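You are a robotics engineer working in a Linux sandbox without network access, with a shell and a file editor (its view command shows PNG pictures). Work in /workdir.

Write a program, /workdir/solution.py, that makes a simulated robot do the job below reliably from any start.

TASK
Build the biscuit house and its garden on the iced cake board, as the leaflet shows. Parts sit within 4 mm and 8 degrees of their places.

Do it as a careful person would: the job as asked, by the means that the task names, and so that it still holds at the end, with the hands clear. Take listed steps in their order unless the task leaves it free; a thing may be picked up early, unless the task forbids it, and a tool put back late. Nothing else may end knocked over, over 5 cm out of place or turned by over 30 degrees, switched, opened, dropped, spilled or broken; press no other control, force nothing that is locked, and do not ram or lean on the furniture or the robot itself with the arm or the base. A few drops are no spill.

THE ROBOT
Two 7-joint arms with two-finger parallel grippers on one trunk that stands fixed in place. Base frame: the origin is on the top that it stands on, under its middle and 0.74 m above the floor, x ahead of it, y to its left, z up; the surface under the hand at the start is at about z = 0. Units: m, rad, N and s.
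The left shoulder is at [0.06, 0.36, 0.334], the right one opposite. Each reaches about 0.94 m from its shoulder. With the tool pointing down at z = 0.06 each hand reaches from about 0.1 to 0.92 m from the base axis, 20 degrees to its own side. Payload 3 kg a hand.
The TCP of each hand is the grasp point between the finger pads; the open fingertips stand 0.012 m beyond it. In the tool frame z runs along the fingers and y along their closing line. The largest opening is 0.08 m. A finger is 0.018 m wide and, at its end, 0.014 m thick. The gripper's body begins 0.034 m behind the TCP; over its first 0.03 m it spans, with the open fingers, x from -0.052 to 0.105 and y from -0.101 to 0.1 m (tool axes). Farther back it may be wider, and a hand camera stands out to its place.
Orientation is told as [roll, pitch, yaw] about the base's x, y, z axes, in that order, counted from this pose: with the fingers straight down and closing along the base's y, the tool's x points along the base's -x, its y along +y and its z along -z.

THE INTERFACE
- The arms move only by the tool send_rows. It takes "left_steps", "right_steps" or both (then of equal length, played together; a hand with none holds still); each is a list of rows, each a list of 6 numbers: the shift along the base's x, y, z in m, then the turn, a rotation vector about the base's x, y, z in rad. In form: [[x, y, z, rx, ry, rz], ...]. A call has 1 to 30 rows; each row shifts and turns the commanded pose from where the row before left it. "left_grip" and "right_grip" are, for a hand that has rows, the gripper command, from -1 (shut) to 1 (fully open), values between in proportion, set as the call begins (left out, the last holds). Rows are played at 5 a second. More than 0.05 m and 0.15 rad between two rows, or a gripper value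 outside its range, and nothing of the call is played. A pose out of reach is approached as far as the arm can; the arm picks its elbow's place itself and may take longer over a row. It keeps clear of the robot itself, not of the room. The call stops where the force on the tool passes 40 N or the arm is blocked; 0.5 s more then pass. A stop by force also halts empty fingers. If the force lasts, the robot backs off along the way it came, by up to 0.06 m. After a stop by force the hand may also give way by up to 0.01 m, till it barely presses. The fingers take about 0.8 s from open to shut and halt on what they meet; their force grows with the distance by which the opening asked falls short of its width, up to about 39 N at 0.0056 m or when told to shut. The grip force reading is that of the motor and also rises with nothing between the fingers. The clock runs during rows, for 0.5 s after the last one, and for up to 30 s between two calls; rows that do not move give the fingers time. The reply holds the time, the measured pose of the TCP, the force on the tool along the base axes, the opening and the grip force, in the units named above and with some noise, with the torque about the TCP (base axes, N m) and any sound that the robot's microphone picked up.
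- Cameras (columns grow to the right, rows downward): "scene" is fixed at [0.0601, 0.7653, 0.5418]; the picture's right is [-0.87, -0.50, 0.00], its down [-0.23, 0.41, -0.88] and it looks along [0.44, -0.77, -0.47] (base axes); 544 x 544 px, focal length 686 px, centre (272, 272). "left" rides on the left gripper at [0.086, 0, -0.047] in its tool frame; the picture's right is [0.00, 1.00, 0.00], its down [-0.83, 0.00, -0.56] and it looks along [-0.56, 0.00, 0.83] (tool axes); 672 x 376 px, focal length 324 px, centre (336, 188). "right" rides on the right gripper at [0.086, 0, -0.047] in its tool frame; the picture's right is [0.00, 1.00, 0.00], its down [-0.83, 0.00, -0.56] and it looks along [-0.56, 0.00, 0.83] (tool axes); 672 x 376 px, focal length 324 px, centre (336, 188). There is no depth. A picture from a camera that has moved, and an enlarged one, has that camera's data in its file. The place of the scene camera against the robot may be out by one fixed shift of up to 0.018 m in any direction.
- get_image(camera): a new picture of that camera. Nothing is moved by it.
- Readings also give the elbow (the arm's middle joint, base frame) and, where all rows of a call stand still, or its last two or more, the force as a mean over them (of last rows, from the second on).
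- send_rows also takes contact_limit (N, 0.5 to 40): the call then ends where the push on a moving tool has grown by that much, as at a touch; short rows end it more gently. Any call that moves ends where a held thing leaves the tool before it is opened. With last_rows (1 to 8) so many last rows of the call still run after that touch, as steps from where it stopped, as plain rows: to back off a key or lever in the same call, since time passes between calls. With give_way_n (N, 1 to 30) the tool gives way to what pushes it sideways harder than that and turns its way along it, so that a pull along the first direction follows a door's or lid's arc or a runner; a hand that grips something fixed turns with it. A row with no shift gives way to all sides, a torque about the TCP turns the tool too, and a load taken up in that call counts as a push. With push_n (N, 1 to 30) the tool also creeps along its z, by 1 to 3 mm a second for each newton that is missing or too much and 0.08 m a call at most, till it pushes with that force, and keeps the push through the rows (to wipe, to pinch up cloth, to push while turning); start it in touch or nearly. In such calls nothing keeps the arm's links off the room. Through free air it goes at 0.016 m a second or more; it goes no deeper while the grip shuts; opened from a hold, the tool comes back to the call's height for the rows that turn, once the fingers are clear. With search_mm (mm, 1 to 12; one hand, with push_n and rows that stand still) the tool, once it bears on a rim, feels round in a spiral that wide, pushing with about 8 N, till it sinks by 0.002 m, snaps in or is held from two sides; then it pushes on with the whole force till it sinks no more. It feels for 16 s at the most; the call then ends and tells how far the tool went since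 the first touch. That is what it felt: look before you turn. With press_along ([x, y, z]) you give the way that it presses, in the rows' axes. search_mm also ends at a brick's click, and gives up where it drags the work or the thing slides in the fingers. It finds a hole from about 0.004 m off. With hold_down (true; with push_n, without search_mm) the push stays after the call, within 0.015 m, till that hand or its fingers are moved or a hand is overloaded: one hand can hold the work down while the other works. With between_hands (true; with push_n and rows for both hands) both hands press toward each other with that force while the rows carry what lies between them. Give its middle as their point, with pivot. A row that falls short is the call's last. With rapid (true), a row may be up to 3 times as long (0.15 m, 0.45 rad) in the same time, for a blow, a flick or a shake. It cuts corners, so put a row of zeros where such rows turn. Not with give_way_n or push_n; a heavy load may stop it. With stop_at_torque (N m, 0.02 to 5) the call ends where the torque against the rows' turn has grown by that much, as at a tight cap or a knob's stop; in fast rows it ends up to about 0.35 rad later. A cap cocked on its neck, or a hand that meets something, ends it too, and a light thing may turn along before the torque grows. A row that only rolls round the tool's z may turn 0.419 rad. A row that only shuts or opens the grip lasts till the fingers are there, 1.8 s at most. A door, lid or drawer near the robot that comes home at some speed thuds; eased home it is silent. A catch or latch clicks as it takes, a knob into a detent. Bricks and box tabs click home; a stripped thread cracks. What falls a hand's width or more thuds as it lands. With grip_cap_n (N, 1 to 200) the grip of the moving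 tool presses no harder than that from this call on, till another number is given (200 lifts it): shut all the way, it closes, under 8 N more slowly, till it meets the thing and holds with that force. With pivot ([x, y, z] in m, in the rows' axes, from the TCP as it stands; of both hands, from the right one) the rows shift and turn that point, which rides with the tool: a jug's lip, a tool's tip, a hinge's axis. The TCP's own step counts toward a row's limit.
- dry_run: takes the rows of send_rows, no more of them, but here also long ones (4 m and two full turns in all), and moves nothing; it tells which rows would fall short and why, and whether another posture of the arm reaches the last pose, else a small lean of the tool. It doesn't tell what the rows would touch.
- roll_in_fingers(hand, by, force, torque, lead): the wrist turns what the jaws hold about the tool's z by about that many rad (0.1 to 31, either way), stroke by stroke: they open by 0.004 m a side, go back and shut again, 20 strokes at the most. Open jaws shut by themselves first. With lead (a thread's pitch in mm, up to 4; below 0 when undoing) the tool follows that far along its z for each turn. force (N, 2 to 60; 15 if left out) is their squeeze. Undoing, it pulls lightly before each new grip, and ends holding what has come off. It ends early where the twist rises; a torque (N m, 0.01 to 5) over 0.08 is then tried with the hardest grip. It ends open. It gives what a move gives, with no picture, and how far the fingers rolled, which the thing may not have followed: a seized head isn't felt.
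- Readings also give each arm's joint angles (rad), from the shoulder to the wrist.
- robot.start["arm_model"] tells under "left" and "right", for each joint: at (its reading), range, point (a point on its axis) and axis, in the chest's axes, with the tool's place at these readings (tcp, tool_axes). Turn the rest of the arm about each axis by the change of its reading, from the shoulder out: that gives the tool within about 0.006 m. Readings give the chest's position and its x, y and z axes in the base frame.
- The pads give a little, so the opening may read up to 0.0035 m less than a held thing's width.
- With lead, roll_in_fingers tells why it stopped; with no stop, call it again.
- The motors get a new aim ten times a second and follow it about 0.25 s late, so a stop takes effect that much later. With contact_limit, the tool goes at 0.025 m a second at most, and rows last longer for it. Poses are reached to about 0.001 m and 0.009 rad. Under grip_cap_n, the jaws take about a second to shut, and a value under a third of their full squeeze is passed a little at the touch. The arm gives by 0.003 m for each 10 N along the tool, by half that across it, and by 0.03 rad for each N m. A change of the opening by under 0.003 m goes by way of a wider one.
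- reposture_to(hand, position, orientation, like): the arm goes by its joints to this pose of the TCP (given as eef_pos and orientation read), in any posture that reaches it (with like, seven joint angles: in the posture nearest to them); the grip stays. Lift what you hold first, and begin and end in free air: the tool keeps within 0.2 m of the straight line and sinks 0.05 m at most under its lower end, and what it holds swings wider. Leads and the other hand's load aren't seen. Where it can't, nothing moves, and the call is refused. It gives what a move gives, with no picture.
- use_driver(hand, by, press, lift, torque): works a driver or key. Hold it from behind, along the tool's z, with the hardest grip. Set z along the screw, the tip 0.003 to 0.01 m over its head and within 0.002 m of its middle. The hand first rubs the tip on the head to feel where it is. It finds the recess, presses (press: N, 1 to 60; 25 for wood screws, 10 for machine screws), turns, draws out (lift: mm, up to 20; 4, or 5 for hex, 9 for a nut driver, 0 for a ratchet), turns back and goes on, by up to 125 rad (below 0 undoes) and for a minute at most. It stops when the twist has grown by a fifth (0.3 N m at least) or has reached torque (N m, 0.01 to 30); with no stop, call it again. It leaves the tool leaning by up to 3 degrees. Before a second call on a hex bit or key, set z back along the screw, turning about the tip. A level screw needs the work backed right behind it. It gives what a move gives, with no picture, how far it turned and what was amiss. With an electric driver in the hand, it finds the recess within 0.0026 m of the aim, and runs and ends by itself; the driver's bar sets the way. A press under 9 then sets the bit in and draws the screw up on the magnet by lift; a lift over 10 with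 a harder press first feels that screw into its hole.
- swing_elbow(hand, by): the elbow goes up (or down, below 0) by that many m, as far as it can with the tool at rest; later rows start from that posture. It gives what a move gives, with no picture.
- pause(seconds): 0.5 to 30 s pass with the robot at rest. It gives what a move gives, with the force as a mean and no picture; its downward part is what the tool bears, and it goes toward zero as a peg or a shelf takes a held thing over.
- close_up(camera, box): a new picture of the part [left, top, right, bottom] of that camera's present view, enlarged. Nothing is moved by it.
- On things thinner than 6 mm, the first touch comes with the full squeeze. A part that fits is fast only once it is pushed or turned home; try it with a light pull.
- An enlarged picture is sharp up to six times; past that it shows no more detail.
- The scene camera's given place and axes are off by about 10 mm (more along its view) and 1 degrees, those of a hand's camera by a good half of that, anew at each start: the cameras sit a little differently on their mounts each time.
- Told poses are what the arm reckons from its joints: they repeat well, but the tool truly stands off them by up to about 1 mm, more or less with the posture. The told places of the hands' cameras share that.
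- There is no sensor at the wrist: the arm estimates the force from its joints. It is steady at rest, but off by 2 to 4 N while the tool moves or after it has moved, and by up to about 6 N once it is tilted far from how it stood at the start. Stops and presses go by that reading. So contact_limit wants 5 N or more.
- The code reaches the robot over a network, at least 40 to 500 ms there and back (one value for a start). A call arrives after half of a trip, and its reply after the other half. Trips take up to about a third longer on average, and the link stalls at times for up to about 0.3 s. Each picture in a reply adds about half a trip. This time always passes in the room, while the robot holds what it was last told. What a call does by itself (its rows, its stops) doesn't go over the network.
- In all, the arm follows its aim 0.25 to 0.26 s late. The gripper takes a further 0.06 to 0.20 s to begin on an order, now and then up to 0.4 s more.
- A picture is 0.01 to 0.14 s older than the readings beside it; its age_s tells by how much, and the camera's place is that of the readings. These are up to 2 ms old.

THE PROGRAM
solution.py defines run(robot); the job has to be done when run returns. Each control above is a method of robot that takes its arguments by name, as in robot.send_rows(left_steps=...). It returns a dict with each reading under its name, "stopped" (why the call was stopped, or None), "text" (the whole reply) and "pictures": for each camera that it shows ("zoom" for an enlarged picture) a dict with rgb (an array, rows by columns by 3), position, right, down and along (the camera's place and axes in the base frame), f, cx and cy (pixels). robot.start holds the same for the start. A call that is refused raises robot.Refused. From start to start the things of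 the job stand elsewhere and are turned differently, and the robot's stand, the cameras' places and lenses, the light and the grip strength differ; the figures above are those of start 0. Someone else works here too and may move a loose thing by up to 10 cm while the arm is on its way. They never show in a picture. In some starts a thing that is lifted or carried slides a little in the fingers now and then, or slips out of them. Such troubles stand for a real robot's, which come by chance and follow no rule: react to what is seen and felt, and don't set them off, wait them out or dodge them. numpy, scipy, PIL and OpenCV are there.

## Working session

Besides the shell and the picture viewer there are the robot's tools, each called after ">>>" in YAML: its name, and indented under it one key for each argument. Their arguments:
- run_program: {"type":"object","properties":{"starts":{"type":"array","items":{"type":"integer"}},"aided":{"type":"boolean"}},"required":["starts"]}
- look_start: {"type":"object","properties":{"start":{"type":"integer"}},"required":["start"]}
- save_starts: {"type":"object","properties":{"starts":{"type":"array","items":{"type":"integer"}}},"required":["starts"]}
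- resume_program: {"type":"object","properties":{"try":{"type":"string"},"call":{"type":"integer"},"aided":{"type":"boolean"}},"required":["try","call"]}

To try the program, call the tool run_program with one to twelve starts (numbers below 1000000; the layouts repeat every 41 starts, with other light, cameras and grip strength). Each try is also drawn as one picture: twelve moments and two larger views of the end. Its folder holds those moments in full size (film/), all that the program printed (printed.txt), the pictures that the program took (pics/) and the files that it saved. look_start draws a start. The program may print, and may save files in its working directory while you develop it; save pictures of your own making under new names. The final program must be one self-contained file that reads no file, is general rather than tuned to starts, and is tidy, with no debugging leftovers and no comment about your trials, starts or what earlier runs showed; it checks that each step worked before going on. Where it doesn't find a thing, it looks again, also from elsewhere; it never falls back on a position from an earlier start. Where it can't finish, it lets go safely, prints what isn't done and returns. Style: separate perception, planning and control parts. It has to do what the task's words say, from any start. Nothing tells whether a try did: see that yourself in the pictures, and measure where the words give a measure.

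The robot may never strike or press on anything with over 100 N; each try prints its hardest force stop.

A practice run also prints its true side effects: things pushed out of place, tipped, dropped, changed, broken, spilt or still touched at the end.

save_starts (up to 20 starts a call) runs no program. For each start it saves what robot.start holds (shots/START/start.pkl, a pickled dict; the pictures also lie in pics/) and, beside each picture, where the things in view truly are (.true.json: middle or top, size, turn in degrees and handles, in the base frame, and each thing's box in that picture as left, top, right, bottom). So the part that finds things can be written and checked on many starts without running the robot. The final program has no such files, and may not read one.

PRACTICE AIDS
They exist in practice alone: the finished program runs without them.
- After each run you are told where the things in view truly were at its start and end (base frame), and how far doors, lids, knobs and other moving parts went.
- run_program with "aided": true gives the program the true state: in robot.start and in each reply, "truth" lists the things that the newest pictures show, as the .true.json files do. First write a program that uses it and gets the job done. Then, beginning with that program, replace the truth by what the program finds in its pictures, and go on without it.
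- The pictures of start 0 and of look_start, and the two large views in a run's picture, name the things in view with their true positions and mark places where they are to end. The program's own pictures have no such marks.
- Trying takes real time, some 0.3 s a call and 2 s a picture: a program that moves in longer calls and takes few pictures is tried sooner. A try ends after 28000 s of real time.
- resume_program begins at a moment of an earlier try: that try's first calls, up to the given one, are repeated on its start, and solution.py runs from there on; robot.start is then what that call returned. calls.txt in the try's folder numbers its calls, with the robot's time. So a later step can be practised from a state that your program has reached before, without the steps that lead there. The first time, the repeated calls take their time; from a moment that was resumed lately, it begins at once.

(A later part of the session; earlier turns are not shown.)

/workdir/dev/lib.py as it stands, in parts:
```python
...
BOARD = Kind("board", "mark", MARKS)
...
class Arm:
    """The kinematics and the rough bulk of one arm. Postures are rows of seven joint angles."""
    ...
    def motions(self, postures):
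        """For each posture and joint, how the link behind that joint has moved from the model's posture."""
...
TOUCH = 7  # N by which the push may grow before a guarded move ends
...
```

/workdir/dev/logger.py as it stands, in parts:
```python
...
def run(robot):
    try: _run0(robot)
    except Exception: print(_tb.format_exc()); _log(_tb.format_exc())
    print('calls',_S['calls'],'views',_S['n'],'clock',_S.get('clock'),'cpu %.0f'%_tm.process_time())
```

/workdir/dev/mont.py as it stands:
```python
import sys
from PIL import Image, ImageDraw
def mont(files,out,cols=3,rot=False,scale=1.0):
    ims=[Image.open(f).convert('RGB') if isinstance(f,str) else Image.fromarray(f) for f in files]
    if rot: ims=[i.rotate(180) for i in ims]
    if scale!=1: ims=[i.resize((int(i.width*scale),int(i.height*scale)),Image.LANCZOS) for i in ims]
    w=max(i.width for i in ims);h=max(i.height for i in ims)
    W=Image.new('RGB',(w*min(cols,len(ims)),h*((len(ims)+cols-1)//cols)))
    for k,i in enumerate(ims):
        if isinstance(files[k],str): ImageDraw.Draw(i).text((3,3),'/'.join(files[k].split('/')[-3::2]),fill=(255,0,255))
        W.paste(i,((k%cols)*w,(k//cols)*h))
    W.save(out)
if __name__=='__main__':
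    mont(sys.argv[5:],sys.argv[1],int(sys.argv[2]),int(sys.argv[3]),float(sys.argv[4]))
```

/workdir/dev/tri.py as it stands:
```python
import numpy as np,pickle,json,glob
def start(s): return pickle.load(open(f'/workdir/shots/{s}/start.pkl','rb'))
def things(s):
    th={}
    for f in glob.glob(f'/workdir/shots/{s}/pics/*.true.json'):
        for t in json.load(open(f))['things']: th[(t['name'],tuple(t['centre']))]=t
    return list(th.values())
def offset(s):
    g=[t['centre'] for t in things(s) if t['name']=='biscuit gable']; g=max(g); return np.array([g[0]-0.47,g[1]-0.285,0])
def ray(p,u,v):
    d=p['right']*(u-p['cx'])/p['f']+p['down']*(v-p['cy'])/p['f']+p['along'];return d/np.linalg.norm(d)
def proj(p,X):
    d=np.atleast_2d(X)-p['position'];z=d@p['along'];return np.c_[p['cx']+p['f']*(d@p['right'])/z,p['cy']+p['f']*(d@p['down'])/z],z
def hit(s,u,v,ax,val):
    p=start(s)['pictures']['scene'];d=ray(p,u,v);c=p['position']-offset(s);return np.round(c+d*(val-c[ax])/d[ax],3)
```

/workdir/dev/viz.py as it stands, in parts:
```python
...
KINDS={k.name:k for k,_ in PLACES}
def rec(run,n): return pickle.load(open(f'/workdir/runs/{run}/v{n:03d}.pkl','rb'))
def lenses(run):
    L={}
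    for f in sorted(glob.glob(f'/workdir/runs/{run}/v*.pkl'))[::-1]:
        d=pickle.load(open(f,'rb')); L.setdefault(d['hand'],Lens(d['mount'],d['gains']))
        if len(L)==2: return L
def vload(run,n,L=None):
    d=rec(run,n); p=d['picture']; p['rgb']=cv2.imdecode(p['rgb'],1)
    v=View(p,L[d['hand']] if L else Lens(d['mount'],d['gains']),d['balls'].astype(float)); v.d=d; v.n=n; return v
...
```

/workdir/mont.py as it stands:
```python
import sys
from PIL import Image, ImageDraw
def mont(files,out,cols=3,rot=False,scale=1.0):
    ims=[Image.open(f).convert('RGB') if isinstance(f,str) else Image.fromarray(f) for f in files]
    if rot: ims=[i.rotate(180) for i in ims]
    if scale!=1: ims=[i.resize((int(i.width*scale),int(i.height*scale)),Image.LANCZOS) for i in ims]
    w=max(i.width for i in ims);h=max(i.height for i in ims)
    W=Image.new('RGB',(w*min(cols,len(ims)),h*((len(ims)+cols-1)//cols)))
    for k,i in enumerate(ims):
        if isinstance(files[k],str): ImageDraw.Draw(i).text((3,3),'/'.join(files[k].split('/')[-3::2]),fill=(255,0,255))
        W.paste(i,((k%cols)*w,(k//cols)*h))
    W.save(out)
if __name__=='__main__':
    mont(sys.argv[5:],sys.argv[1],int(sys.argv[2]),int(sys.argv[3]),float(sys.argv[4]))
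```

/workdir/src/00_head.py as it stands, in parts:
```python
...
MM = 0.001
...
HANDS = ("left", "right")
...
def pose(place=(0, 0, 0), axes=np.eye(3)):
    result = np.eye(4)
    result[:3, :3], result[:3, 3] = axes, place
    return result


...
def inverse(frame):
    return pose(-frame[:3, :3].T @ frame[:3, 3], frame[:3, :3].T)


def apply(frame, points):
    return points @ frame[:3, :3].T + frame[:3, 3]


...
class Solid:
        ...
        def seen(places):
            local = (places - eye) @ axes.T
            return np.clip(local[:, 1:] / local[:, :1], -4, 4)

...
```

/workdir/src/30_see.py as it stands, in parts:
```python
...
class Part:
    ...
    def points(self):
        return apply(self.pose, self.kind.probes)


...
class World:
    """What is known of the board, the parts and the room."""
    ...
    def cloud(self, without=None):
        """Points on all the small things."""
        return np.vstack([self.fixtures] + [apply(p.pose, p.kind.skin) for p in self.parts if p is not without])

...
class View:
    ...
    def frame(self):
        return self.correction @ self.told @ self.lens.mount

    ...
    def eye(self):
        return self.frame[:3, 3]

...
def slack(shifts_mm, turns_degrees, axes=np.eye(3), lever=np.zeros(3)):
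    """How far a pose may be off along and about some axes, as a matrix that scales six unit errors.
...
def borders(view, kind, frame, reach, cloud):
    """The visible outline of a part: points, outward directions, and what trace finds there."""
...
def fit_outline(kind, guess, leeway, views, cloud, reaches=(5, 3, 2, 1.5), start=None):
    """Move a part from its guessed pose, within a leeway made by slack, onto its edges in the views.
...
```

```bash
cd /workdir && sed -i 's/except Exception: print(_tb.format_exc());/except Exception: print(_tb.format_exc()[-200:]);/' dev/logger.py && cat > lg.sh <<'E'
#!/bin/bash
# lg.sh RUN FROM TO [grep -v pattern]
awk -v a=$2 -v b=$3 '{ if (substr($1,1,1)=="[") n=substr($1,2)+0; if (n>=a && n<=b) print }' /workdir/runs/$1/log.txt | grep -v -E "${4:-XXXX}" | sed -E "s/ +/ /g; s/\[ /[/g; s/ [0-9]+s cpu[0-9]+\]/]/; s/'grip_cap_n'/cap/; s/'contact_limit'/lim/; s/\{'stopped': .stopped in (row [0-9]+) \((left|right) hand\): the force on the tool changed.*/TOUCH \1/; s/ \{\} / /" | cut -c1-${5:-200}
E
chmod +x lg.sh; cat > dev/tr.py <<'E'
import sys; sys.path.insert(0,'/workdir/dev')
from viz import *
run=sys.argv[1]; seen=set()
for n in range(len(glob.glob(f'/workdir/runs/{run}/v*.pkl'))):
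    d=rec(run,n)
    for t in d['truth'] or []:
        key=(t['name'],tuple(t['centre']),t['yaw'],t['tilt'])
        if any(a in t['name'] for a in sys.argv[2:]) and key not in seen: seen.add(key); print('v',n,'call',d['call'],*key)
E
python dev/tr.py 011_start0 board wall; python dev/tr.py 011_start2 board; ./lg.sh 011_start0 100 140 "view|repost"; ./lg.sh 011_start2 108 140 "view|repost"
```

```text
v 0 call 2 biscuit wall (0.24, 0.285, 0.039) -90.0 0
v 0 call 2 biscuit wall (0.286, 0.285, 0.039) -90.0 0
v 15 call 37 iced cake board (0.355, -0.004, 0.021) -90.0 0
v 24 call 67 biscuit wall (0.391, 0.015, 0.108) -180.0 0
v 26 call 70 biscuit wall (0.39, 0.015, 0.073) -180.0 0
v 28 call 76 biscuit wall (0.389, 0.015, 0.052) -179.0 0
v 31 call 90 biscuit wall (0.388, 0.095, 0.109) -180.0 0
v 33 call 93 biscuit wall (0.39, 0.096, 0.073) 180.0 1
v 35 call 99 biscuit wall (0.389, 0.095, 0.052) -179.0 0
v 42 call 130 biscuit wall (0.389, 0.023, 0.052) -180.0 17
v 42 call 130 biscuit wall (0.39, 0.104, 0.051) -180.0 20
v 58 call 185 biscuit wall (0.39, 0.023, 0.052) -180.0 17
[100] align 35 [-0.44 -0.04 0.08]
[100] align 36 [0.61 0.46 -0.18]
[100] track wall [35, 36] [389.2 94.3 22.4] [-1.1 0.3 0.8] sup 0.99 n 322 rough 0.18 doubt 0.90 moved [-0.9 -0.8 -0. ] [-1.1 0.3 0.8]
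[100] >> fill gable [434.1 55.1 22.4] [0. 0. 90.]
[100] >> plan 
[100] >> take left [424.3 285.2 9.2] [0.1 0. 90. ] grip [0. 0. 84.] tool [0. 0. 90.] q [0.3 0. -0.1 2.8 0. 0.3 1.8]
[104] rows left 4 [0. 0. 0. 0. 0. 0.] {cap: 15, 'left_grip': -0.45} -> [0.4363, 0.2743, 0.2416] [-0.004, -0.541, -1.829] F [-0.7, 0.0, 2.2] w 0.0235 0.1 
[106] track gable [37] [423.8 285.4 9.1] [0.4 0.1 90.1] sup 1.00 n 158 rough 0.14 doubt 1.09 moved [0.3 0.5 -0.1] [0.3 0.1 0.1]
[107] rows left 6 [-0.1 -0.2 -25.9 3.6 0.4 1.3] -> [0.4242, 0.2855, 0.1324] [0.003, 0.004, 1.569] F [-1.2, 0.5, 2.9] w 0.0216 0.1 
[108] rows left 22 [0. 0.1 -39.3 3.6 -1.6 1.3] {lim: 7} -> [0.4248, 0.2857, 0.0926] [0.0, -0.005, 1.569] F [0.4, -0.4, 2.2] w 0.0216 0.1 
[109] rows left 9 [0. 0. 0. 0. 0. 0.] {cap: 15, 'left_grip': -1.0} -> [0.4248, 0.2858, 0.0926] [0.0, -0.005, 1.569] F [1.0, 0.5, 1.9] w 0.0051 15.4 
[110] rows left 19 [-0.4 -0.2 93.5 -5.4 1.4 1.3] -> [0.4241, 0.2851, 0.186] [0.0, -0.005, 1.569] F [-0.7, 1.2, -0.5] w 0.0051 15.0 
[110] >> set_down 
[116] align 38 [0. 0. 0.]
[116] align 39 [-0.48 -0.59 0.1 ]
[116] track gable [38, 39] [433.6 55.2 127.1] [0.1 0.2 -89.7] sup 0.95 n 227 rough 0.20 doubt 1.52 moved [-0.6 -0.3 1.4] [-0. 0.3 0.1]
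[117] rows left 8 [0.6 0.2 -36.7 -3.8 1.5 -5.5] -> [0.4348, 0.0545, 0.1728] [0.002, -0.002, -1.576] F [-0.6, 0.3, 2.3] w 0.0051 15.4 
[119] align 40 [-0.37 -0.54 -0.03]
[119] align 41 [0.99 -0.05 -0.64]
[119] track gable [40, 41] [434. 57.9 88.1] [-0.3 0.3 -90.4] sup 0.97 n 213 rough 0.22 doubt 1.20 moved [-3. -0.7 -2.1] [-0.3 0.1 -0.2]
[120] rows left 1 [-0.3 -2.4 -3.7 -5.1 -4.5 7.4] -> [0.4346, 0.0534, 0.1693] [0.007, -0.009, -1.567] F [0.6, 2.2, 1.6] w 0.0051 14.9 
[121] rows left 30 [-0.1 -1.1 -53.3 1.6 0.4 -1.4] {lim: 7} -> [0.4355, 0.0525, 0.1335] [0.007, -0.007, -1.567] F [1.3, -0.4, 3.5] w 0.0051 15.2 TOUCH row 22
[122] rows left 15 [-1. -0.4 -26.4 -0.1 0.4 -1.6] {lim: 7} -> [0.4341, 0.0526, 0.1273] [0.009, -0.004, -1.569] F [-0.8, 0.6, 3.4] w 0.0051 14.9 TOUCH row 6
[123] rows left 12 [0.4 -0.5 -20.2 -3.1 2.4 0.4] {lim: 7} -> [0.4352, 0.052, 0.1271] [0.002, -0.007, -1.567] F [0.5, 0.1, 3.5] w 0.0051 14.3 TOUCH row 4
[124] rows left 17 [-0.7 0.1 83. -0.1 -4.6 -1.5] -> [0.4343, 0.0522, 0.2098] [0.002, -0.008, -1.569] F [0.4, 1.1, 0.8] w 0.0051 14.6 
[124] !! set_down it met something on the way down
[124] >> set_down 
[131] align 42 [0. 0. 0.]
[131] align 43 [-0.61 -0.33 -0.04]
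[131] track gable [42, 43] [434.3 61.8 127.3] [0.3 5.5 -89.9] sup 0.97 n 244 rough 0.22 doubt 1.43 moved [-6.8 0.1 2.5] [0.3 5.6 0.1]
[132] rows left 8 [0.2 1.2 -36.3 -95.4 5.8 -1.7] -> [0.4347, 0.0528, 0.1741] [0.004, -0.099, -1.571] F [-1.6, 2.5, 1.7] w 0.0051 14.8 
[134] align 44 [-0.45 -0.22 0.07]
[134] align 45 [1.29 -0.14 -0.86]
[134] track gable [44, 45] [435.1 53.6 91.1] [0.6 -0.2 -89.4] sup 0.97 n 234 rough 0.21 doubt 1.23 moved [1.4 1. -0.3] [0.5 -0.5 0.6]
[135] rows left 2 [-0.2 1.3 -6.7 2.7 10.3 -9.6] -> [0.4341, 0.0547, 0.1673] [-0.01, -0.096, -1.574] F [-0.5, 0.0, 1.6] w 0.0051 14.6 
[136] rows left 30 [0.4 -0.5 -53. -0.4 -3.1 -4.5] {lim: 7} -> [0.4347, 0.0541, 0.1341] [-0.008, -0.096, -1.583] F [-0.3, 0.0, 3.1] w 0.0051 15.0 TOUCH row 21
[137] rows left 16 [-0.2 0. -28.7 -0.4 -1.6 3.5] {lim: 7} -> [0.4353, 0.054, 0.1337] [-0.007, -0.103, -1.583] F [-1.4, 1.4, 4.4] w 0.0051 14.8 TOUCH row 4
[138] rows left 15 [-0.8 0.1 74.7 6.6 -0.7 3.4] -> [0.4329, 0.0542, 0.2083] [-0.005, -0.089, -1.583] F [-0.9, -0.5, 1.2] w 0.0051 14.8 
[138] !! set_down it met something on the way down
[138] >> set_down 
[108] rows left 22 [-0.2 -0.3 -39.5 5.8 3.6 -0.7] {lim: 7} -> [0.4247, 0.285, 0.0931] [-0.005, -0.002, 1.562] F [-1.0, 0.1, 0.0] w 0.0215 0.1 
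[109] rows left 9 [0. 0. 0. 0. 0. 0.] {cap: 15, 'left_grip': -1.0} -> [0.4242, 0.2849, 0.0931] [0.003, -0.002, 1.571] F [-1.0, 0.3, 0.0] w 0.0047 14.0 
[110] rows left 19 [-0. -0.2 92.9 -3.2 -4.4 -0.7] -> [0.4242, 0.2846, 0.1856] [0.003, -0.002, 1.571] F [-1.3, 0.0, -1.0] w 0.0047 14.6 
[110] >> set_down 
[116] align 38 [0. 0. 0.]
[116] align 39 [-0.1 -0.11 0.15]
[116] track gable [38, 39] [433.9 56.8 125.2] [-0.3 0.1 -89.8] sup 0.98 n 219 rough 0.17 doubt 1.35 moved [-2.2 -0.7 -0.2] [-0.3 -0. 0.1]
[117] rows left 7 [-0. -2. -34.5 -1.4 -5.1 -3.9] -> [0.4343, 0.0521, 0.1753] [0.009, 0.004, -1.576] F [-1.7, 0.2, 0.8] w 0.0047 14.4 
[119] align 40 [-0.22 -0.26 0.14]
[119] align 41 [0.49 0.05 -0.2 ]
[119] track gable [40, 41] [433.9 56.2 89.9] [0. 0.8 -90.4] sup 0.94 n 196 rough 0.22 doubt 1.36 moved [-1.5 -0.5 -1.2] [-0.2 0.6 -0.2]
[120] rows left 2 [0.5 -0.4 -5.2 -13.9 0.2 6.4] -> [0.4344, 0.0522, 0.1707] [0.005, -0.012, -1.567] F [-1.2, 0.0, 0.1] w 0.0047 14.3 
[121] rows left 30 [0.3 -0.4 -53.6 1.8 -3.3 -2.2] {lim: 7} -> [0.4349, 0.0519, 0.1344] [0.005, -0.007, -1.569] F [-0.7, -1.0, 2.5] w 0.0047 14.4 TOUCH row 22
[122] rows left 15 [-0.1 -0.2 -26.3 -2.8 -3.8 -0.5] {lim: 7} -> [0.4355, 0.0514, 0.1343] [0.005, -0.016, -1.567] F [-3.1, 0.0, 2.8] w 0.0047 14.0 TOUCH row 4
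[123] rows left 16 [-0.7 0.3 76.8 6.2 -3.8 -2.5] -> [0.4353, 0.0519, 0.2109] [0.014, -0.007, -1.568] F [-0.9, -0.6, 0.3] w 0.0047 13.6 
[123] !! set_down it met something on the way down
[123] >> set_down 
[129] align 42 [0. 0. 0.]
[129] align 43 [-0.19 -0.34 0.05]
[129] track gable [42, 43] [434.7 56.4 126.2] [0.3 0.7 -89.8] sup 0.97 n 218 rough 0.20 doubt 1.33 moved [-1.2 -0.2 0.4] [0.1 0.5 0.1]
[130] rows left 8 [0. -0.8 -35.5 -11.5 6.1 -4.4] -> [0.4349, 0.0514, 0.1758] [0.007, -0.025, -1.576] F [-0.8, -0.6, -0.7] w 0.0047 13.7 
[132] align 44 [-0.19 -0.18 0.12]
[132] align 45 [0.46 0.19 -0.04]
[132] track gable [44, 45] [433.8 55.5 89.7] [-0.1 0. -90.3] sup 0.93 n 191 rough 0.24 doubt 1.48 moved [-1.4 -0.2 -1. ] [-0. 0.4 -0. ]
[133] rows left 2 [0.3 -0.9 -5. -0.7 -1.6 5.3] -> [0.435, 0.0504, 0.171] [0.007, -0.024, -1.567] F [-0.5, 0.1, -0.7] w 0.0047 13.9 
[134] rows left 30 [0.2 0.1 -53.4 -1.4 -1.4 -3.2] {lim: 7} -> [0.4356, 0.0499, 0.1344] [0.005, -0.023, -1.576] F [-0.9, -0.9, 1.4] w 0.0047 14.1 TOUCH row 23
[135] rows left 15 [-0.4 0.6 -25.6 -2.7 -3.6 5.3] {lim: 7} -> [0.4356, 0.05, 0.1343] [0.005, -0.023, -1.576] F [0.1, -0.2, 1.6] w 0.0047 13.9 TOUCH row 4
[136] rows left 16 [-0.4 0.5 77.5 -2.7 -3.6 5.3] -> [0.4352, 0.0499, 0.2112] [0.007, -0.024, -1.567] F [-0.5, 0.4, -1.1] w 0.0047 13.6 
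[136] !! set_down it met something on the way down
[136] >> set_down 
```

```bash
cd /workdir && cat > /tmp/c.py <<'E'
import sys; sys.path.insert(0,'/workdir/dev')
from viz import *
import tri
for run in sys.argv[1:]:
    n=int(run.split('start')[1]); true=pose(tri.offset(n)+[.355,-.005,.0226]); arms=[Arm(tri.start(n),h) for h in HANDS]
    L=lenses(run); lines=[]
    for k in range(len(glob.glob(f'/workdir/runs/{run}/v*.pkl'))):
        v=vload(run,k,L); W=World(true); W.parts=[Part(KINDS[a],T) for a,T in v.d['parts'] or []]; c=W.cloud()
        f=fit_outline(BOARD,true,slack(3,1),[v],c,(3,2,1.2))
        if f.count<25 or f.support<.8: continue
        p,o,d,found,_=borders(v,BOARD,f.pose,1.2*MM,c)
        h=HANDS.index(v.d['hand']); a=arms[h]; m=a.motions(v.d['q'])[0]
        ax=(m[:,:3,:3]@a.axes[...,None])[...,0]; pt=(m[:,:3,:3]@a.points[...,None])[...,0]+m[:,:3,3]
        p,o,d=p[found],o[found],d[found]; P=apply(true@inverse(f.pose),p)
        r=((p-P)*o).sum(1)+d   # seen minus true
        Jq=(np.cross(ax[None],P[:,None]-pt[None])*o[:,None]).sum(2)
        R=v.frame[:3,:3]; Jm=np.c_[o@R,np.cross(P-v.eye,o)@R]
        lines.append((k,h,r,Jq,Jm,o)); v.rgb=None; v.tints={}
    N=len(lines)
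    def solve(sq,use,ss=.0003):
        sc=np.r_[np.tile([.003]*3+[.005]*3+[sq]*7,2),np.tile([ss]*3+[ss*2]*3+[.0003],N)]
        A=[];b=[]
        for i,(k,h,r,Jq,Jm,o) in enumerate(lines):
            if not use(k): continue
            M=np.zeros((len(r),len(sc))); M[:,13*h:13*h+6]=Jm; M[:,13*h+6:13*h+13]=Jq; M[:,26+7*i:32+7*i]=Jm; M[:,32+7*i]=1
            A.append(M*sc/.0003); b.append(-r/.0003)
        A=np.vstack(A);b=np.concatenate(b); w=np.ones(len(b))
        for _ in range(6):
            x=np.linalg.solve((A.T*w)@A+np.eye(len(sc)),(A.T*w)@b); w=1/(1+(A@x-b)**2)
        return x,x*sc
    for sq in (1e-7,.001,.002):
        x,val=solve(sq,lambda k:True); sag=val[26:].reshape(-1,7)
        x2,v2=solve(sq,lambda k:k<23)
        def miss(vv): return np.array([np.sqrt(np.mean(np.clip(e-np.mean(e),-.003,.003)**2))*1e3 for k,h,r,Jq,Jm,o in lines if k>=23 for e in [r+Jm@vv[13*h:13*h+6]+Jq@vv[13*h+6:13*h+13]]])
        print(run,N,sq,'sagcost %.0f'%(x[26:].reshape(-1,7)[:,:6]**2).sum(),(val[6:13]*1e3).round(1),(val[19:26]*1e3).round(1),'late rms all-fit %.2f early-fit %.2f max %.2f'%(miss(val).mean(),miss(v2).mean(),miss(v2).max()))
E
python /tmp/c.py 011_start0 011_start1 011_start2 | sed 's/  */ /g'
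```

```text
011_start0 50 1e-07 sagcost 204 [ 0. 0. 0. 0. -0. 0. -0.] [-0. -0. -0. -0. -0. -0. -0.] late rms all-fit 0.44 early-fit 0.67 max 1.38
011_start0 50 0.001 sagcost 33 [ 1.6 -0.9 0.1 0.3 -0.9 0.3 0.1] [-0.7 1.1 -1. -1.4 0.5 0.1 -0.1] late rms all-fit 0.15 early-fit 0.22 max 0.47
011_start0 50 0.002 sagcost 31 [ 2.1 -1.1 -0.4 0.4 -1.1 0.2 0.3] [-0.6 1.6 -1.1 -1.8 0.5 0.3 -0.3] late rms all-fit 0.15 early-fit 0.21 max 0.44
011_start1 45 1e-07 sagcost 259 [ 0. 0. 0. 0. -0. 0. -0.] [-0. -0. -0. -0. 0. -0. -0.] late rms all-fit 0.51 early-fit 0.93 max 2.47
011_start1 45 0.001 sagcost 42 [ 0.3 0. 0.5 0.6 -0.8 -0. 0. ] [ 0.5 0.9 -1.1 -1.5 1. -0.9 -0. ] late rms all-fit 0.17 early-fit 0.35 max 1.09
011_start1 45 0.002 sagcost 40 [ 0.3 -0.1 0.5 0.7 -0.9 -0.1 0.1] [ 1.4 1.4 -2. -1.8 1. -0.9 -0.1] late rms all-fit 0.17 early-fit 0.27 max 0.76
011_start2 50 1e-07 sagcost 160 [ 0. 0. 0. 0. -0. 0. 0.] [-0. -0. -0. -0. 0. -0. 0.] late rms all-fit 0.33 early-fit 0.53 max 1.04
011_start2 50 0.001 sagcost 31 [-0.6 0.9 1.2 1.1 0.3 -1.1 0. ] [-0.7 1.2 -0.4 -1.4 1.4 0.6 -0.1] late rms all-fit 0.15 early-fit 0.29 max 0.55
011_start2 50 0.002 sagcost 29 [-1. 0.9 1.7 1.3 0.5 -1.2 0. ] [-0.9 1.6 -0.2 -1.8 1.4 0.8 -0.3] late rms all-fit 0.15 early-fit 0.27 max 0.54
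```

```bash
cd /workdir && ./lg.sh 011_start1 150 263 "view|align" 210 | grep -v -E "^\[(1[5-9][0-9]|2[0-4][0-9])\] repost" ; tail -7 runs/011_start1/calls.txt | head -3 | cut -c1-400
```

```text
[150] rows left 4 [0. 0. 0. 0. 0. 0.] {cap: 15, 'left_grip': -0.68} -> [0.3461, 0.055, 0.1061] [0.005, -0.007, -1.569] F [0.2, -0.8, -1.2] w 0.0128 0.0 
[151] rows left 15 [0.3 0.1 70.2 -3.5 -1.7 -3.2] -> [0.3457, 0.055, 0.1765] [0.005, -0.007, -1.569] F [0.2, -0.6, -0.3] w 0.0128 0.1 
[153] track gable [49, 50] [345.4 53.9 22.8] [0.1 -0. 90.2] sup 0.97 n 238 rough 0.15 doubt 0.89 moved [-0.7 0.7 0.2] [0.1 -0. 0.2]
[153] >> fill door [326.1 54.5 22.5] [0. 0. 90.]
[153] >> plan 
[153] >> take right [305.1 -241.2 9.9] [-0.1 0.5 90.2] grip [0. -3. 29.] tool [-1. 30. -0.] q [0.3 0.2 0. 2.8 0.3 0.7 0.1]
[155] rows right 4 [0. 0. 0. 0. 0. 0.] {cap: 15, 'right_grip': 0.15} -> [0.4765, -0.078, 0.3013] [0.002, -0.534, 2.358] F [-0.7, -1.4, 0.5] w 0.0458 0.0 
[157] track door [51] [307.2 -240.6 9.8] [-1. 0.5 90.2] sup 0.83 n 44 rough 0.71 doubt 1.06 moved [0.5 -2.1 -0.1] [-0.8 -0. 0. ]
[158] rows right 6 [-11.4 0.3 -22.7 -0.6 1.2 1.1] -> [0.3293, -0.2405, 0.0728] [-0.009, 0.52, 0.0] F [1.0, -0.7, 0.2] w 0.0458 0.2 
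[159] rows right 22 [-19.5 0.1 -33.8 -0.6 1.2 -0.9] {lim: 7} -> [0.3091, -0.2406, 0.0395] [-0.009, 0.52, 0.0] F [1.1, -1.0, 0.7] w 0.0458 0.1 
[160] rows right 9 [0. 0. 0. 0. 0. 0.] {cap: 15, 'right_grip': -1.0} -> [0.3092, -0.2405, 0.0395] [-0.009, 0.52, 0.0] F [0.7, -1.6, 0.9] w 0.0291 13.0 
[161] rows right 12 [0.4 0.6 59.5 -0.6 1.2 -0.9] -> [0.3087, -0.2392, 0.0999] [-0.007, 0.527, 0.0] F [1.2, -1.0, -0.7] w 0.0291 12.6 
[161] >> set_down 
[167] track door [52, 53] [327.3 55. 77.9] [0.3 -0. -90.3] sup 0.89 n 54 rough 0.24 doubt 1.26 moved [0.1 1.6 -0.3] [0.3 -0. -0.4]
[168] rows right 7 [-1.1 -0.5 -34.3 0.5 4.9 5.9] -> [0.3217, 0.0535, 0.0729] [-0.002, 0.519, -3.135] F [0.4, 0.0, -1.7] w 0.0291 13.1 
[170] track door [54, 55] [326.2 53.5 42.4] [-0.4 0.1 -89.9] sup 0.78 n 14 rough 0.30 doubt 2.34 moved [-0. 0.1 -1. ] [-0.4 -0. 0. ]
[171] rows right 2 [-0.4 1.1 -4.9 -1. -6.9 -0.7] -> [0.3211, 0.0552, 0.069] [0.0, 0.527, -3.135] F [0.2, 0.0, -1.9] w 0.0291 12.7 
[172] rows right 9 [0.2 -0.6 -16. 0.7 1.2 0.3] {lim: 7} -> [0.321, 0.0542, 0.0527] [0.0, 0.527, -3.133] F [1.0, -0.3, -1.2] w 0.0291 12.8 
[173] rows right 4 [0. 0. 0. 0. 0. 0.] {cap: 15, 'right_grip': -0.08} -> [0.321, 0.0542, 0.0526] [0.0, 0.527, -3.133] F [1.0, -0.2, -1.9] w 0.0371 0.0 
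[174] rows right 15 [-34.7 0.4 61. 0.7 1.2 -1.7] -> [0.2867, 0.0541, 0.114] [0.0, 0.527, -3.133] F [0.5, 0.1, -2.2] w 0.0371 0.0 
[176] track door [56, 57] [323. 53.5 22.6] [-3.5 0. -89.8] sup 0.92 n 59 rough 0.24 doubt 1.12 moved [1. -3.1 0. ] [-3.5 0. 0.2]
[176] >> fill roof [390. 111.9 78.4] [50. 0. 0.]
[176] >> plan 
[176] >> take left [378.3 284.5 9.4] [-0.1 -0. 90.1] grip [1. 0. 61.] tool [0. 15. -90.] q [0.3 0.1 -0. 2.8 -0.7 0.4 -0.6]
[181] rows left 4 [0. 0. 0. 0. 0. 0.] {cap: 15, 'left_grip': -0.45} -> [0.374, 0.2335, 0.2339] [-0.002, -0.538, -1.831] F [-0.7, -0.2, -2.5] w 0.0218 0.1 
[183] track roof [58] [378.1 285.2 9.2] [-0.2 -0.1 90. ] sup 1.00 n 162 rough 0.04 doubt 1.23 moved [0.7 0.3 -0.2] [-0. -0.1 -0.1]
[184] rows left 6 [-0.1 7.3 -25.1 -0.9 1.2 -1.8] -> [0.3784, 0.2744, 0.108] [0.002, 0.262, -1.567] F [1.8, -0.7, 1.0] w 0.0218 0.0 
[185] rows left 22 [-0.5 10. -37.9 0.1 -0.7 -2.3] {lim: 7} -> [0.3782, 0.2848, 0.0707] [0.002, 0.263, -1.576] F [0.8, -0.5, -0.8] w 0.0218 0.1 
[186] rows left 9 [0. 0. 0. 0. 0. 0.] {cap: 15, 'left_grip': -1.0} -> [0.3782, 0.2848, 0.0707] [0.002, 0.263, -1.576] F [1.0, -0.5, -0.4] w 0.0058 13.4 
[187] rows left 12 [-0.5 -0.4 59.4 -0.9 -0.7 6.7] -> [0.3773, 0.2855, 0.1305] [0.002, 0.261, -1.569] F [0.4, 0.9, -1.5] w 0.0058 14.1 
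[187] >> set_down 
[194] track roof [59, 60] [389.1 111.9 135.2] [49.7 -0.2 0.5] sup 1.00 n 259 rough 0.09 doubt 1.07 moved [-0.7 -0.5 0.3] [-0.3 0.2 0.4]
[195] rows left 8 [0.7 -0.2 -35.1 5. 3.2 -8.9] -> [0.39, 0.0656, 0.1392] [-0.892, 0.168, 2.934] F [1.4, 0.0, -1.1] w 0.0058 13.9 
[197] track roof [61, 62] [390. 111.9 100.3] [50. -0.2 -0.2] sup 0.98 n 259 rough 0.12 doubt 1.10 moved [-0.4 0.3 0.2] [0.1 -0.2 -0.2]
[198] rows left 2 [0.3 -0. -6. 0.7 3.1 3.4] -> [0.3901, 0.0655, 0.1332] [-0.895, 0.162, 2.932] F [1.4, 0.3, 0.2] w 0.0058 13.5 
[199] rows left 9 [0.2 0.1 -16. -3.4 -2.1 4.9] {lim: 7} -> [0.3907, 0.065, 0.1181] [-0.895, 0.162, 2.934] F [1.6, -0.7, 3.3] w 0.0058 13.1 
[200] rows left 4 [0. 0. 0. 0. 0. 0.] {cap: 15, 'left_grip': -0.68} -> [0.3906, 0.0652, 0.1171] [-0.895, 0.162, 2.934] F [2.4, -0.8, 0.1] w 0.0128 0.0 
[201] rows left 14 [-18.4 -51.4 43.6 -3.4 -2.2 2.9] -> [0.3724, 0.0134, 0.1605] [-0.894, 0.162, 2.942] F [1.7, 0.3, -0.6] w 0.0128 0.0 
[203] track roof [63, 64] [390.3 111.4 78.6] [49.8 -0. 0.1] sup 0.91 n 340 rough 0.17 doubt 1.06 moved [0.3 -0.1 0.5] [-0.2 0.1 0.1]
[203] >> fill roof [390.1 -2.8 78.4] [50. 0. -180.]
[203] >> plan 
[203] >> take left [332.3 284.4 9.5] [-0.1 0. 90.1] grip [64. 0. 46.] tool [-0. 60. 90.] q [-0.3 0.3 -0.2 2.7 1.1 1.1 0.1]
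[207] rows left 4 [0. 0. 0. 0. 0. 0.] {cap: 15, 'left_grip': -0.45} -> [0.3724, 0.0135, 0.1604] [-0.894, 0.162, 2.942] F [1.2, 0.6, -1.6] w 0.0218 0.0 
[212] track roof [65] [332.8 284.2 9.5] [-0.1 0. 90. ] sup 1.00 n 128 rough 0.05 doubt 1.21 moved [-0.2 -0.4 -0. ] [-0. -0. -0.1]
[213] rows left 6 [0.8 -22.8 -13.2 2.9 -0.4 -5.5] -> [0.3323, 0.3812, 0.0752] [-0.005, 1.042, 1.562] F [-0.5, 1.0, 0.0] w 0.0218 0.0 
[214] rows left 22 [0.3 -33.3 -19.3 -6.1 1.1 5.9] {lim: 7} -> [0.3318, 0.3487, 0.0554] [-0.003, 1.051, 1.573] F [0.2, 1.7, -2.0] w 0.0218 0.2 
[215] rows left 9 [0. 0. 0. 0. 0. 0.] {cap: 15, 'left_grip': -1.0} -> [0.3319, 0.3488, 0.0553] [-0.003, 1.051, 1.573] F [0.1, 1.7, -1.9] w 0.0058 13.7 
[216] rows left 13 [0.6 -0.9 60.6 2.9 0. -3.3] -> [0.332, 0.3475, 0.1166] [-0.004, 1.049, 1.573] F [-0.7, -0.4, -0.2] w 0.0058 13.0 
[216] >> set_down 
[225] track roof [66, 67] [389.4 -1.5 135.3] [49.8 -0.4 -179.8] sup 1.00 n 352 rough 0.04 doubt 1.10 moved [0.5 -0.6 0.5] [-0.1 -0.3 0.3]
[226] rows left 8 [0.6 -1. -35.4 -3.1 -6.6 -2.5] -> [0.3269, 0.0321, 0.1303] [1.18, 0.593, -2.215] F [0.3, -0.8, -0.9] w 0.0058 13.4 
[228] track roof [68, 69] [389.9 -2.6 100.5] [4.980e+01 -1.000e-01 1.799e+02] sup 1.00 n 355 rough 0.06 doubt 1.13 moved [0.1 -0.4 0.1] [-0.2 0. 0.1]
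[229] rows left 2 [0. -0.2 -6.4 -3.8 -2.4 1.9] -> [0.3268, 0.0323, 0.1237] [1.192, 0.588, -2.208] F [0.5, -0.5, -1.3] w 0.0058 13.4 
[230] rows left 9 [0.1 -0.4 -15.8 6.2 2.6 1.6] {lim: 7} -> [0.3273, 0.0319, 0.1082] [1.187, 0.597, -2.21] F [1.5, 0.3, 1.6] w 0.0058 13.5 
[231] rows left 4 [0. 0. 0. 0. 0. 0.] {cap: 15, 'left_grip': -0.68} -> [0.3272, 0.032, 0.1082] [1.185, 0.597, -2.211] F [1.4, -0.9, -1.2] w 0.0128 0.0 
[232] rows left 15 [-60.9 26.7 22.2 -4.5 3.3 0.7] -> [0.2657, 0.0582, 0.13] [1.174, 0.592, -2.217] F [1.8, -1.3, -1.5] w 0.0128 0.0 
[234] track roof [70, 71] [390.2 -2.5 78.3] [49.9 -0. -179.9] sup 0.97 n 308 rough 0.10 doubt 1.15 moved [-0.2 -0.2 0.2] [-0.1 0.1 0.1]
[234] >> fill chimney [390.1 54.6 116.1] [0. 0. 90.]
[234] >> plan 
[247] fit_resting chimney [277.7 -443.5 -0. ] [0.1 0.2 -90.9] sup 0.99 n 250 rough 0.34 doubt 0.98
[247] >> take right [277.7 -443.5 -0. ] [0.1 0.2 -90.9] grip [-1. 0. 29.] tool [0. -15. -91.] q [0.9 0.5 -0.6 2.8 2.1 0. -0.2]
[250] repost left [0.1 -1.05 0. 2.72 0. 1.45 0.1 ] dq 0.01 [0.1 -0.4 0.2] w 0.0128 
[251] rows right 4 [0. 0. 0. 0. 0. 0.] {cap: 15, 'right_grip': -0.33} -> [0.3081, -0.3355, 0.4016] [0.002, -0.023, 0.0] F [0.6, -0.2, -0.8] w 0.0275 0.0 
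[252] repost right [0.23 -0.64 0.03 2.73 0.85 0.82 -0.07] dq 0.01 [-0.1 -0. 0.3] w 0.0275 
[253] repost right [0.35 -0.22 0.06 2.73 1.7 0.2 -0.24] dq 0.00 [0.5 0.1 0.2] w 0.0275 
[254] repost right [0.48 0.19 0.09 2.74 2.55 -0.43 -0.42] dq 0.01 [-0.4 -0.1 0.5] w 0.0275 
[255] repost right [0.31 0.13 -0.09 2.84 2.33 -0.33 -0.54] dq 0.02 [-0.4 0. -0.1] w 0.0275 
[256] track chimney [74] [2.774e+02 -4.437e+02 -2.000e-01] [0.2 0.5 -90.9] sup 1.00 n 111 rough 0.26 doubt 1.02 moved [0.2 -0.3 -0.1] [0.1 0.3 -0. ]
[257] rows right 6 [0. -7. -25.2 -4.1 1. 0.9] -> [0.2777, -0.4332, 0.0665] [0.002, -0.263, -1.589] F [1.7, -0.7, -2.1] w 0.0275 0.0 
[258] rows right 22 [-0.4 -9.9 -37.8 3.9 -0.1 2.2] {lim: 7} -> [0.2776, -0.4419, 0.0294] [0.002, -0.264, -1.579] F [-0.4, -1.0, -1.6] w 0.0275 0.1 
[259] rows right 9 [0. 0. 0. 0. 0. 0.] {cap: 12, 'right_grip': -1.0} -> [0.2776, -0.4419, 0.0294] [0.002, -0.264, -1.579] F [-0.1, -0.9, -1.3] w 0.0218 10.6 
[260] rows right 12 [-0.3 -1.2 59.3 4.9 -0.1 -7.8] -> [0.2779, -0.4432, 0.0874] [0.003, -0.255, -1.586] F [0.9, 0.5, -1.1] w 0.0218 10.9 
[260] >> set_down 
[261] repost right [0.53 -0.16 -0.16 2.98 2.11 -0.31 -0.17] dq 0.01 [-0.2 0. -0. ] w 0.0218 
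[262] REFUSED reposture_to was refused: it found no way there; nothing moved
[262] !! set_down reposture_to was refused: it found no way there; nothing moved
[262] >> set_down 
[263] REFUSED reposture_to was refused: it found no way there; nothing moved
[263] !! set_down reposture_to was refused: it found no way there; nothing moved
[263] >> set_down 
255 495.9 s reposture_to
256 496.0 s close_up
257 498.1 s send_rows
```

View /workdir/runs/011_start1/film.png

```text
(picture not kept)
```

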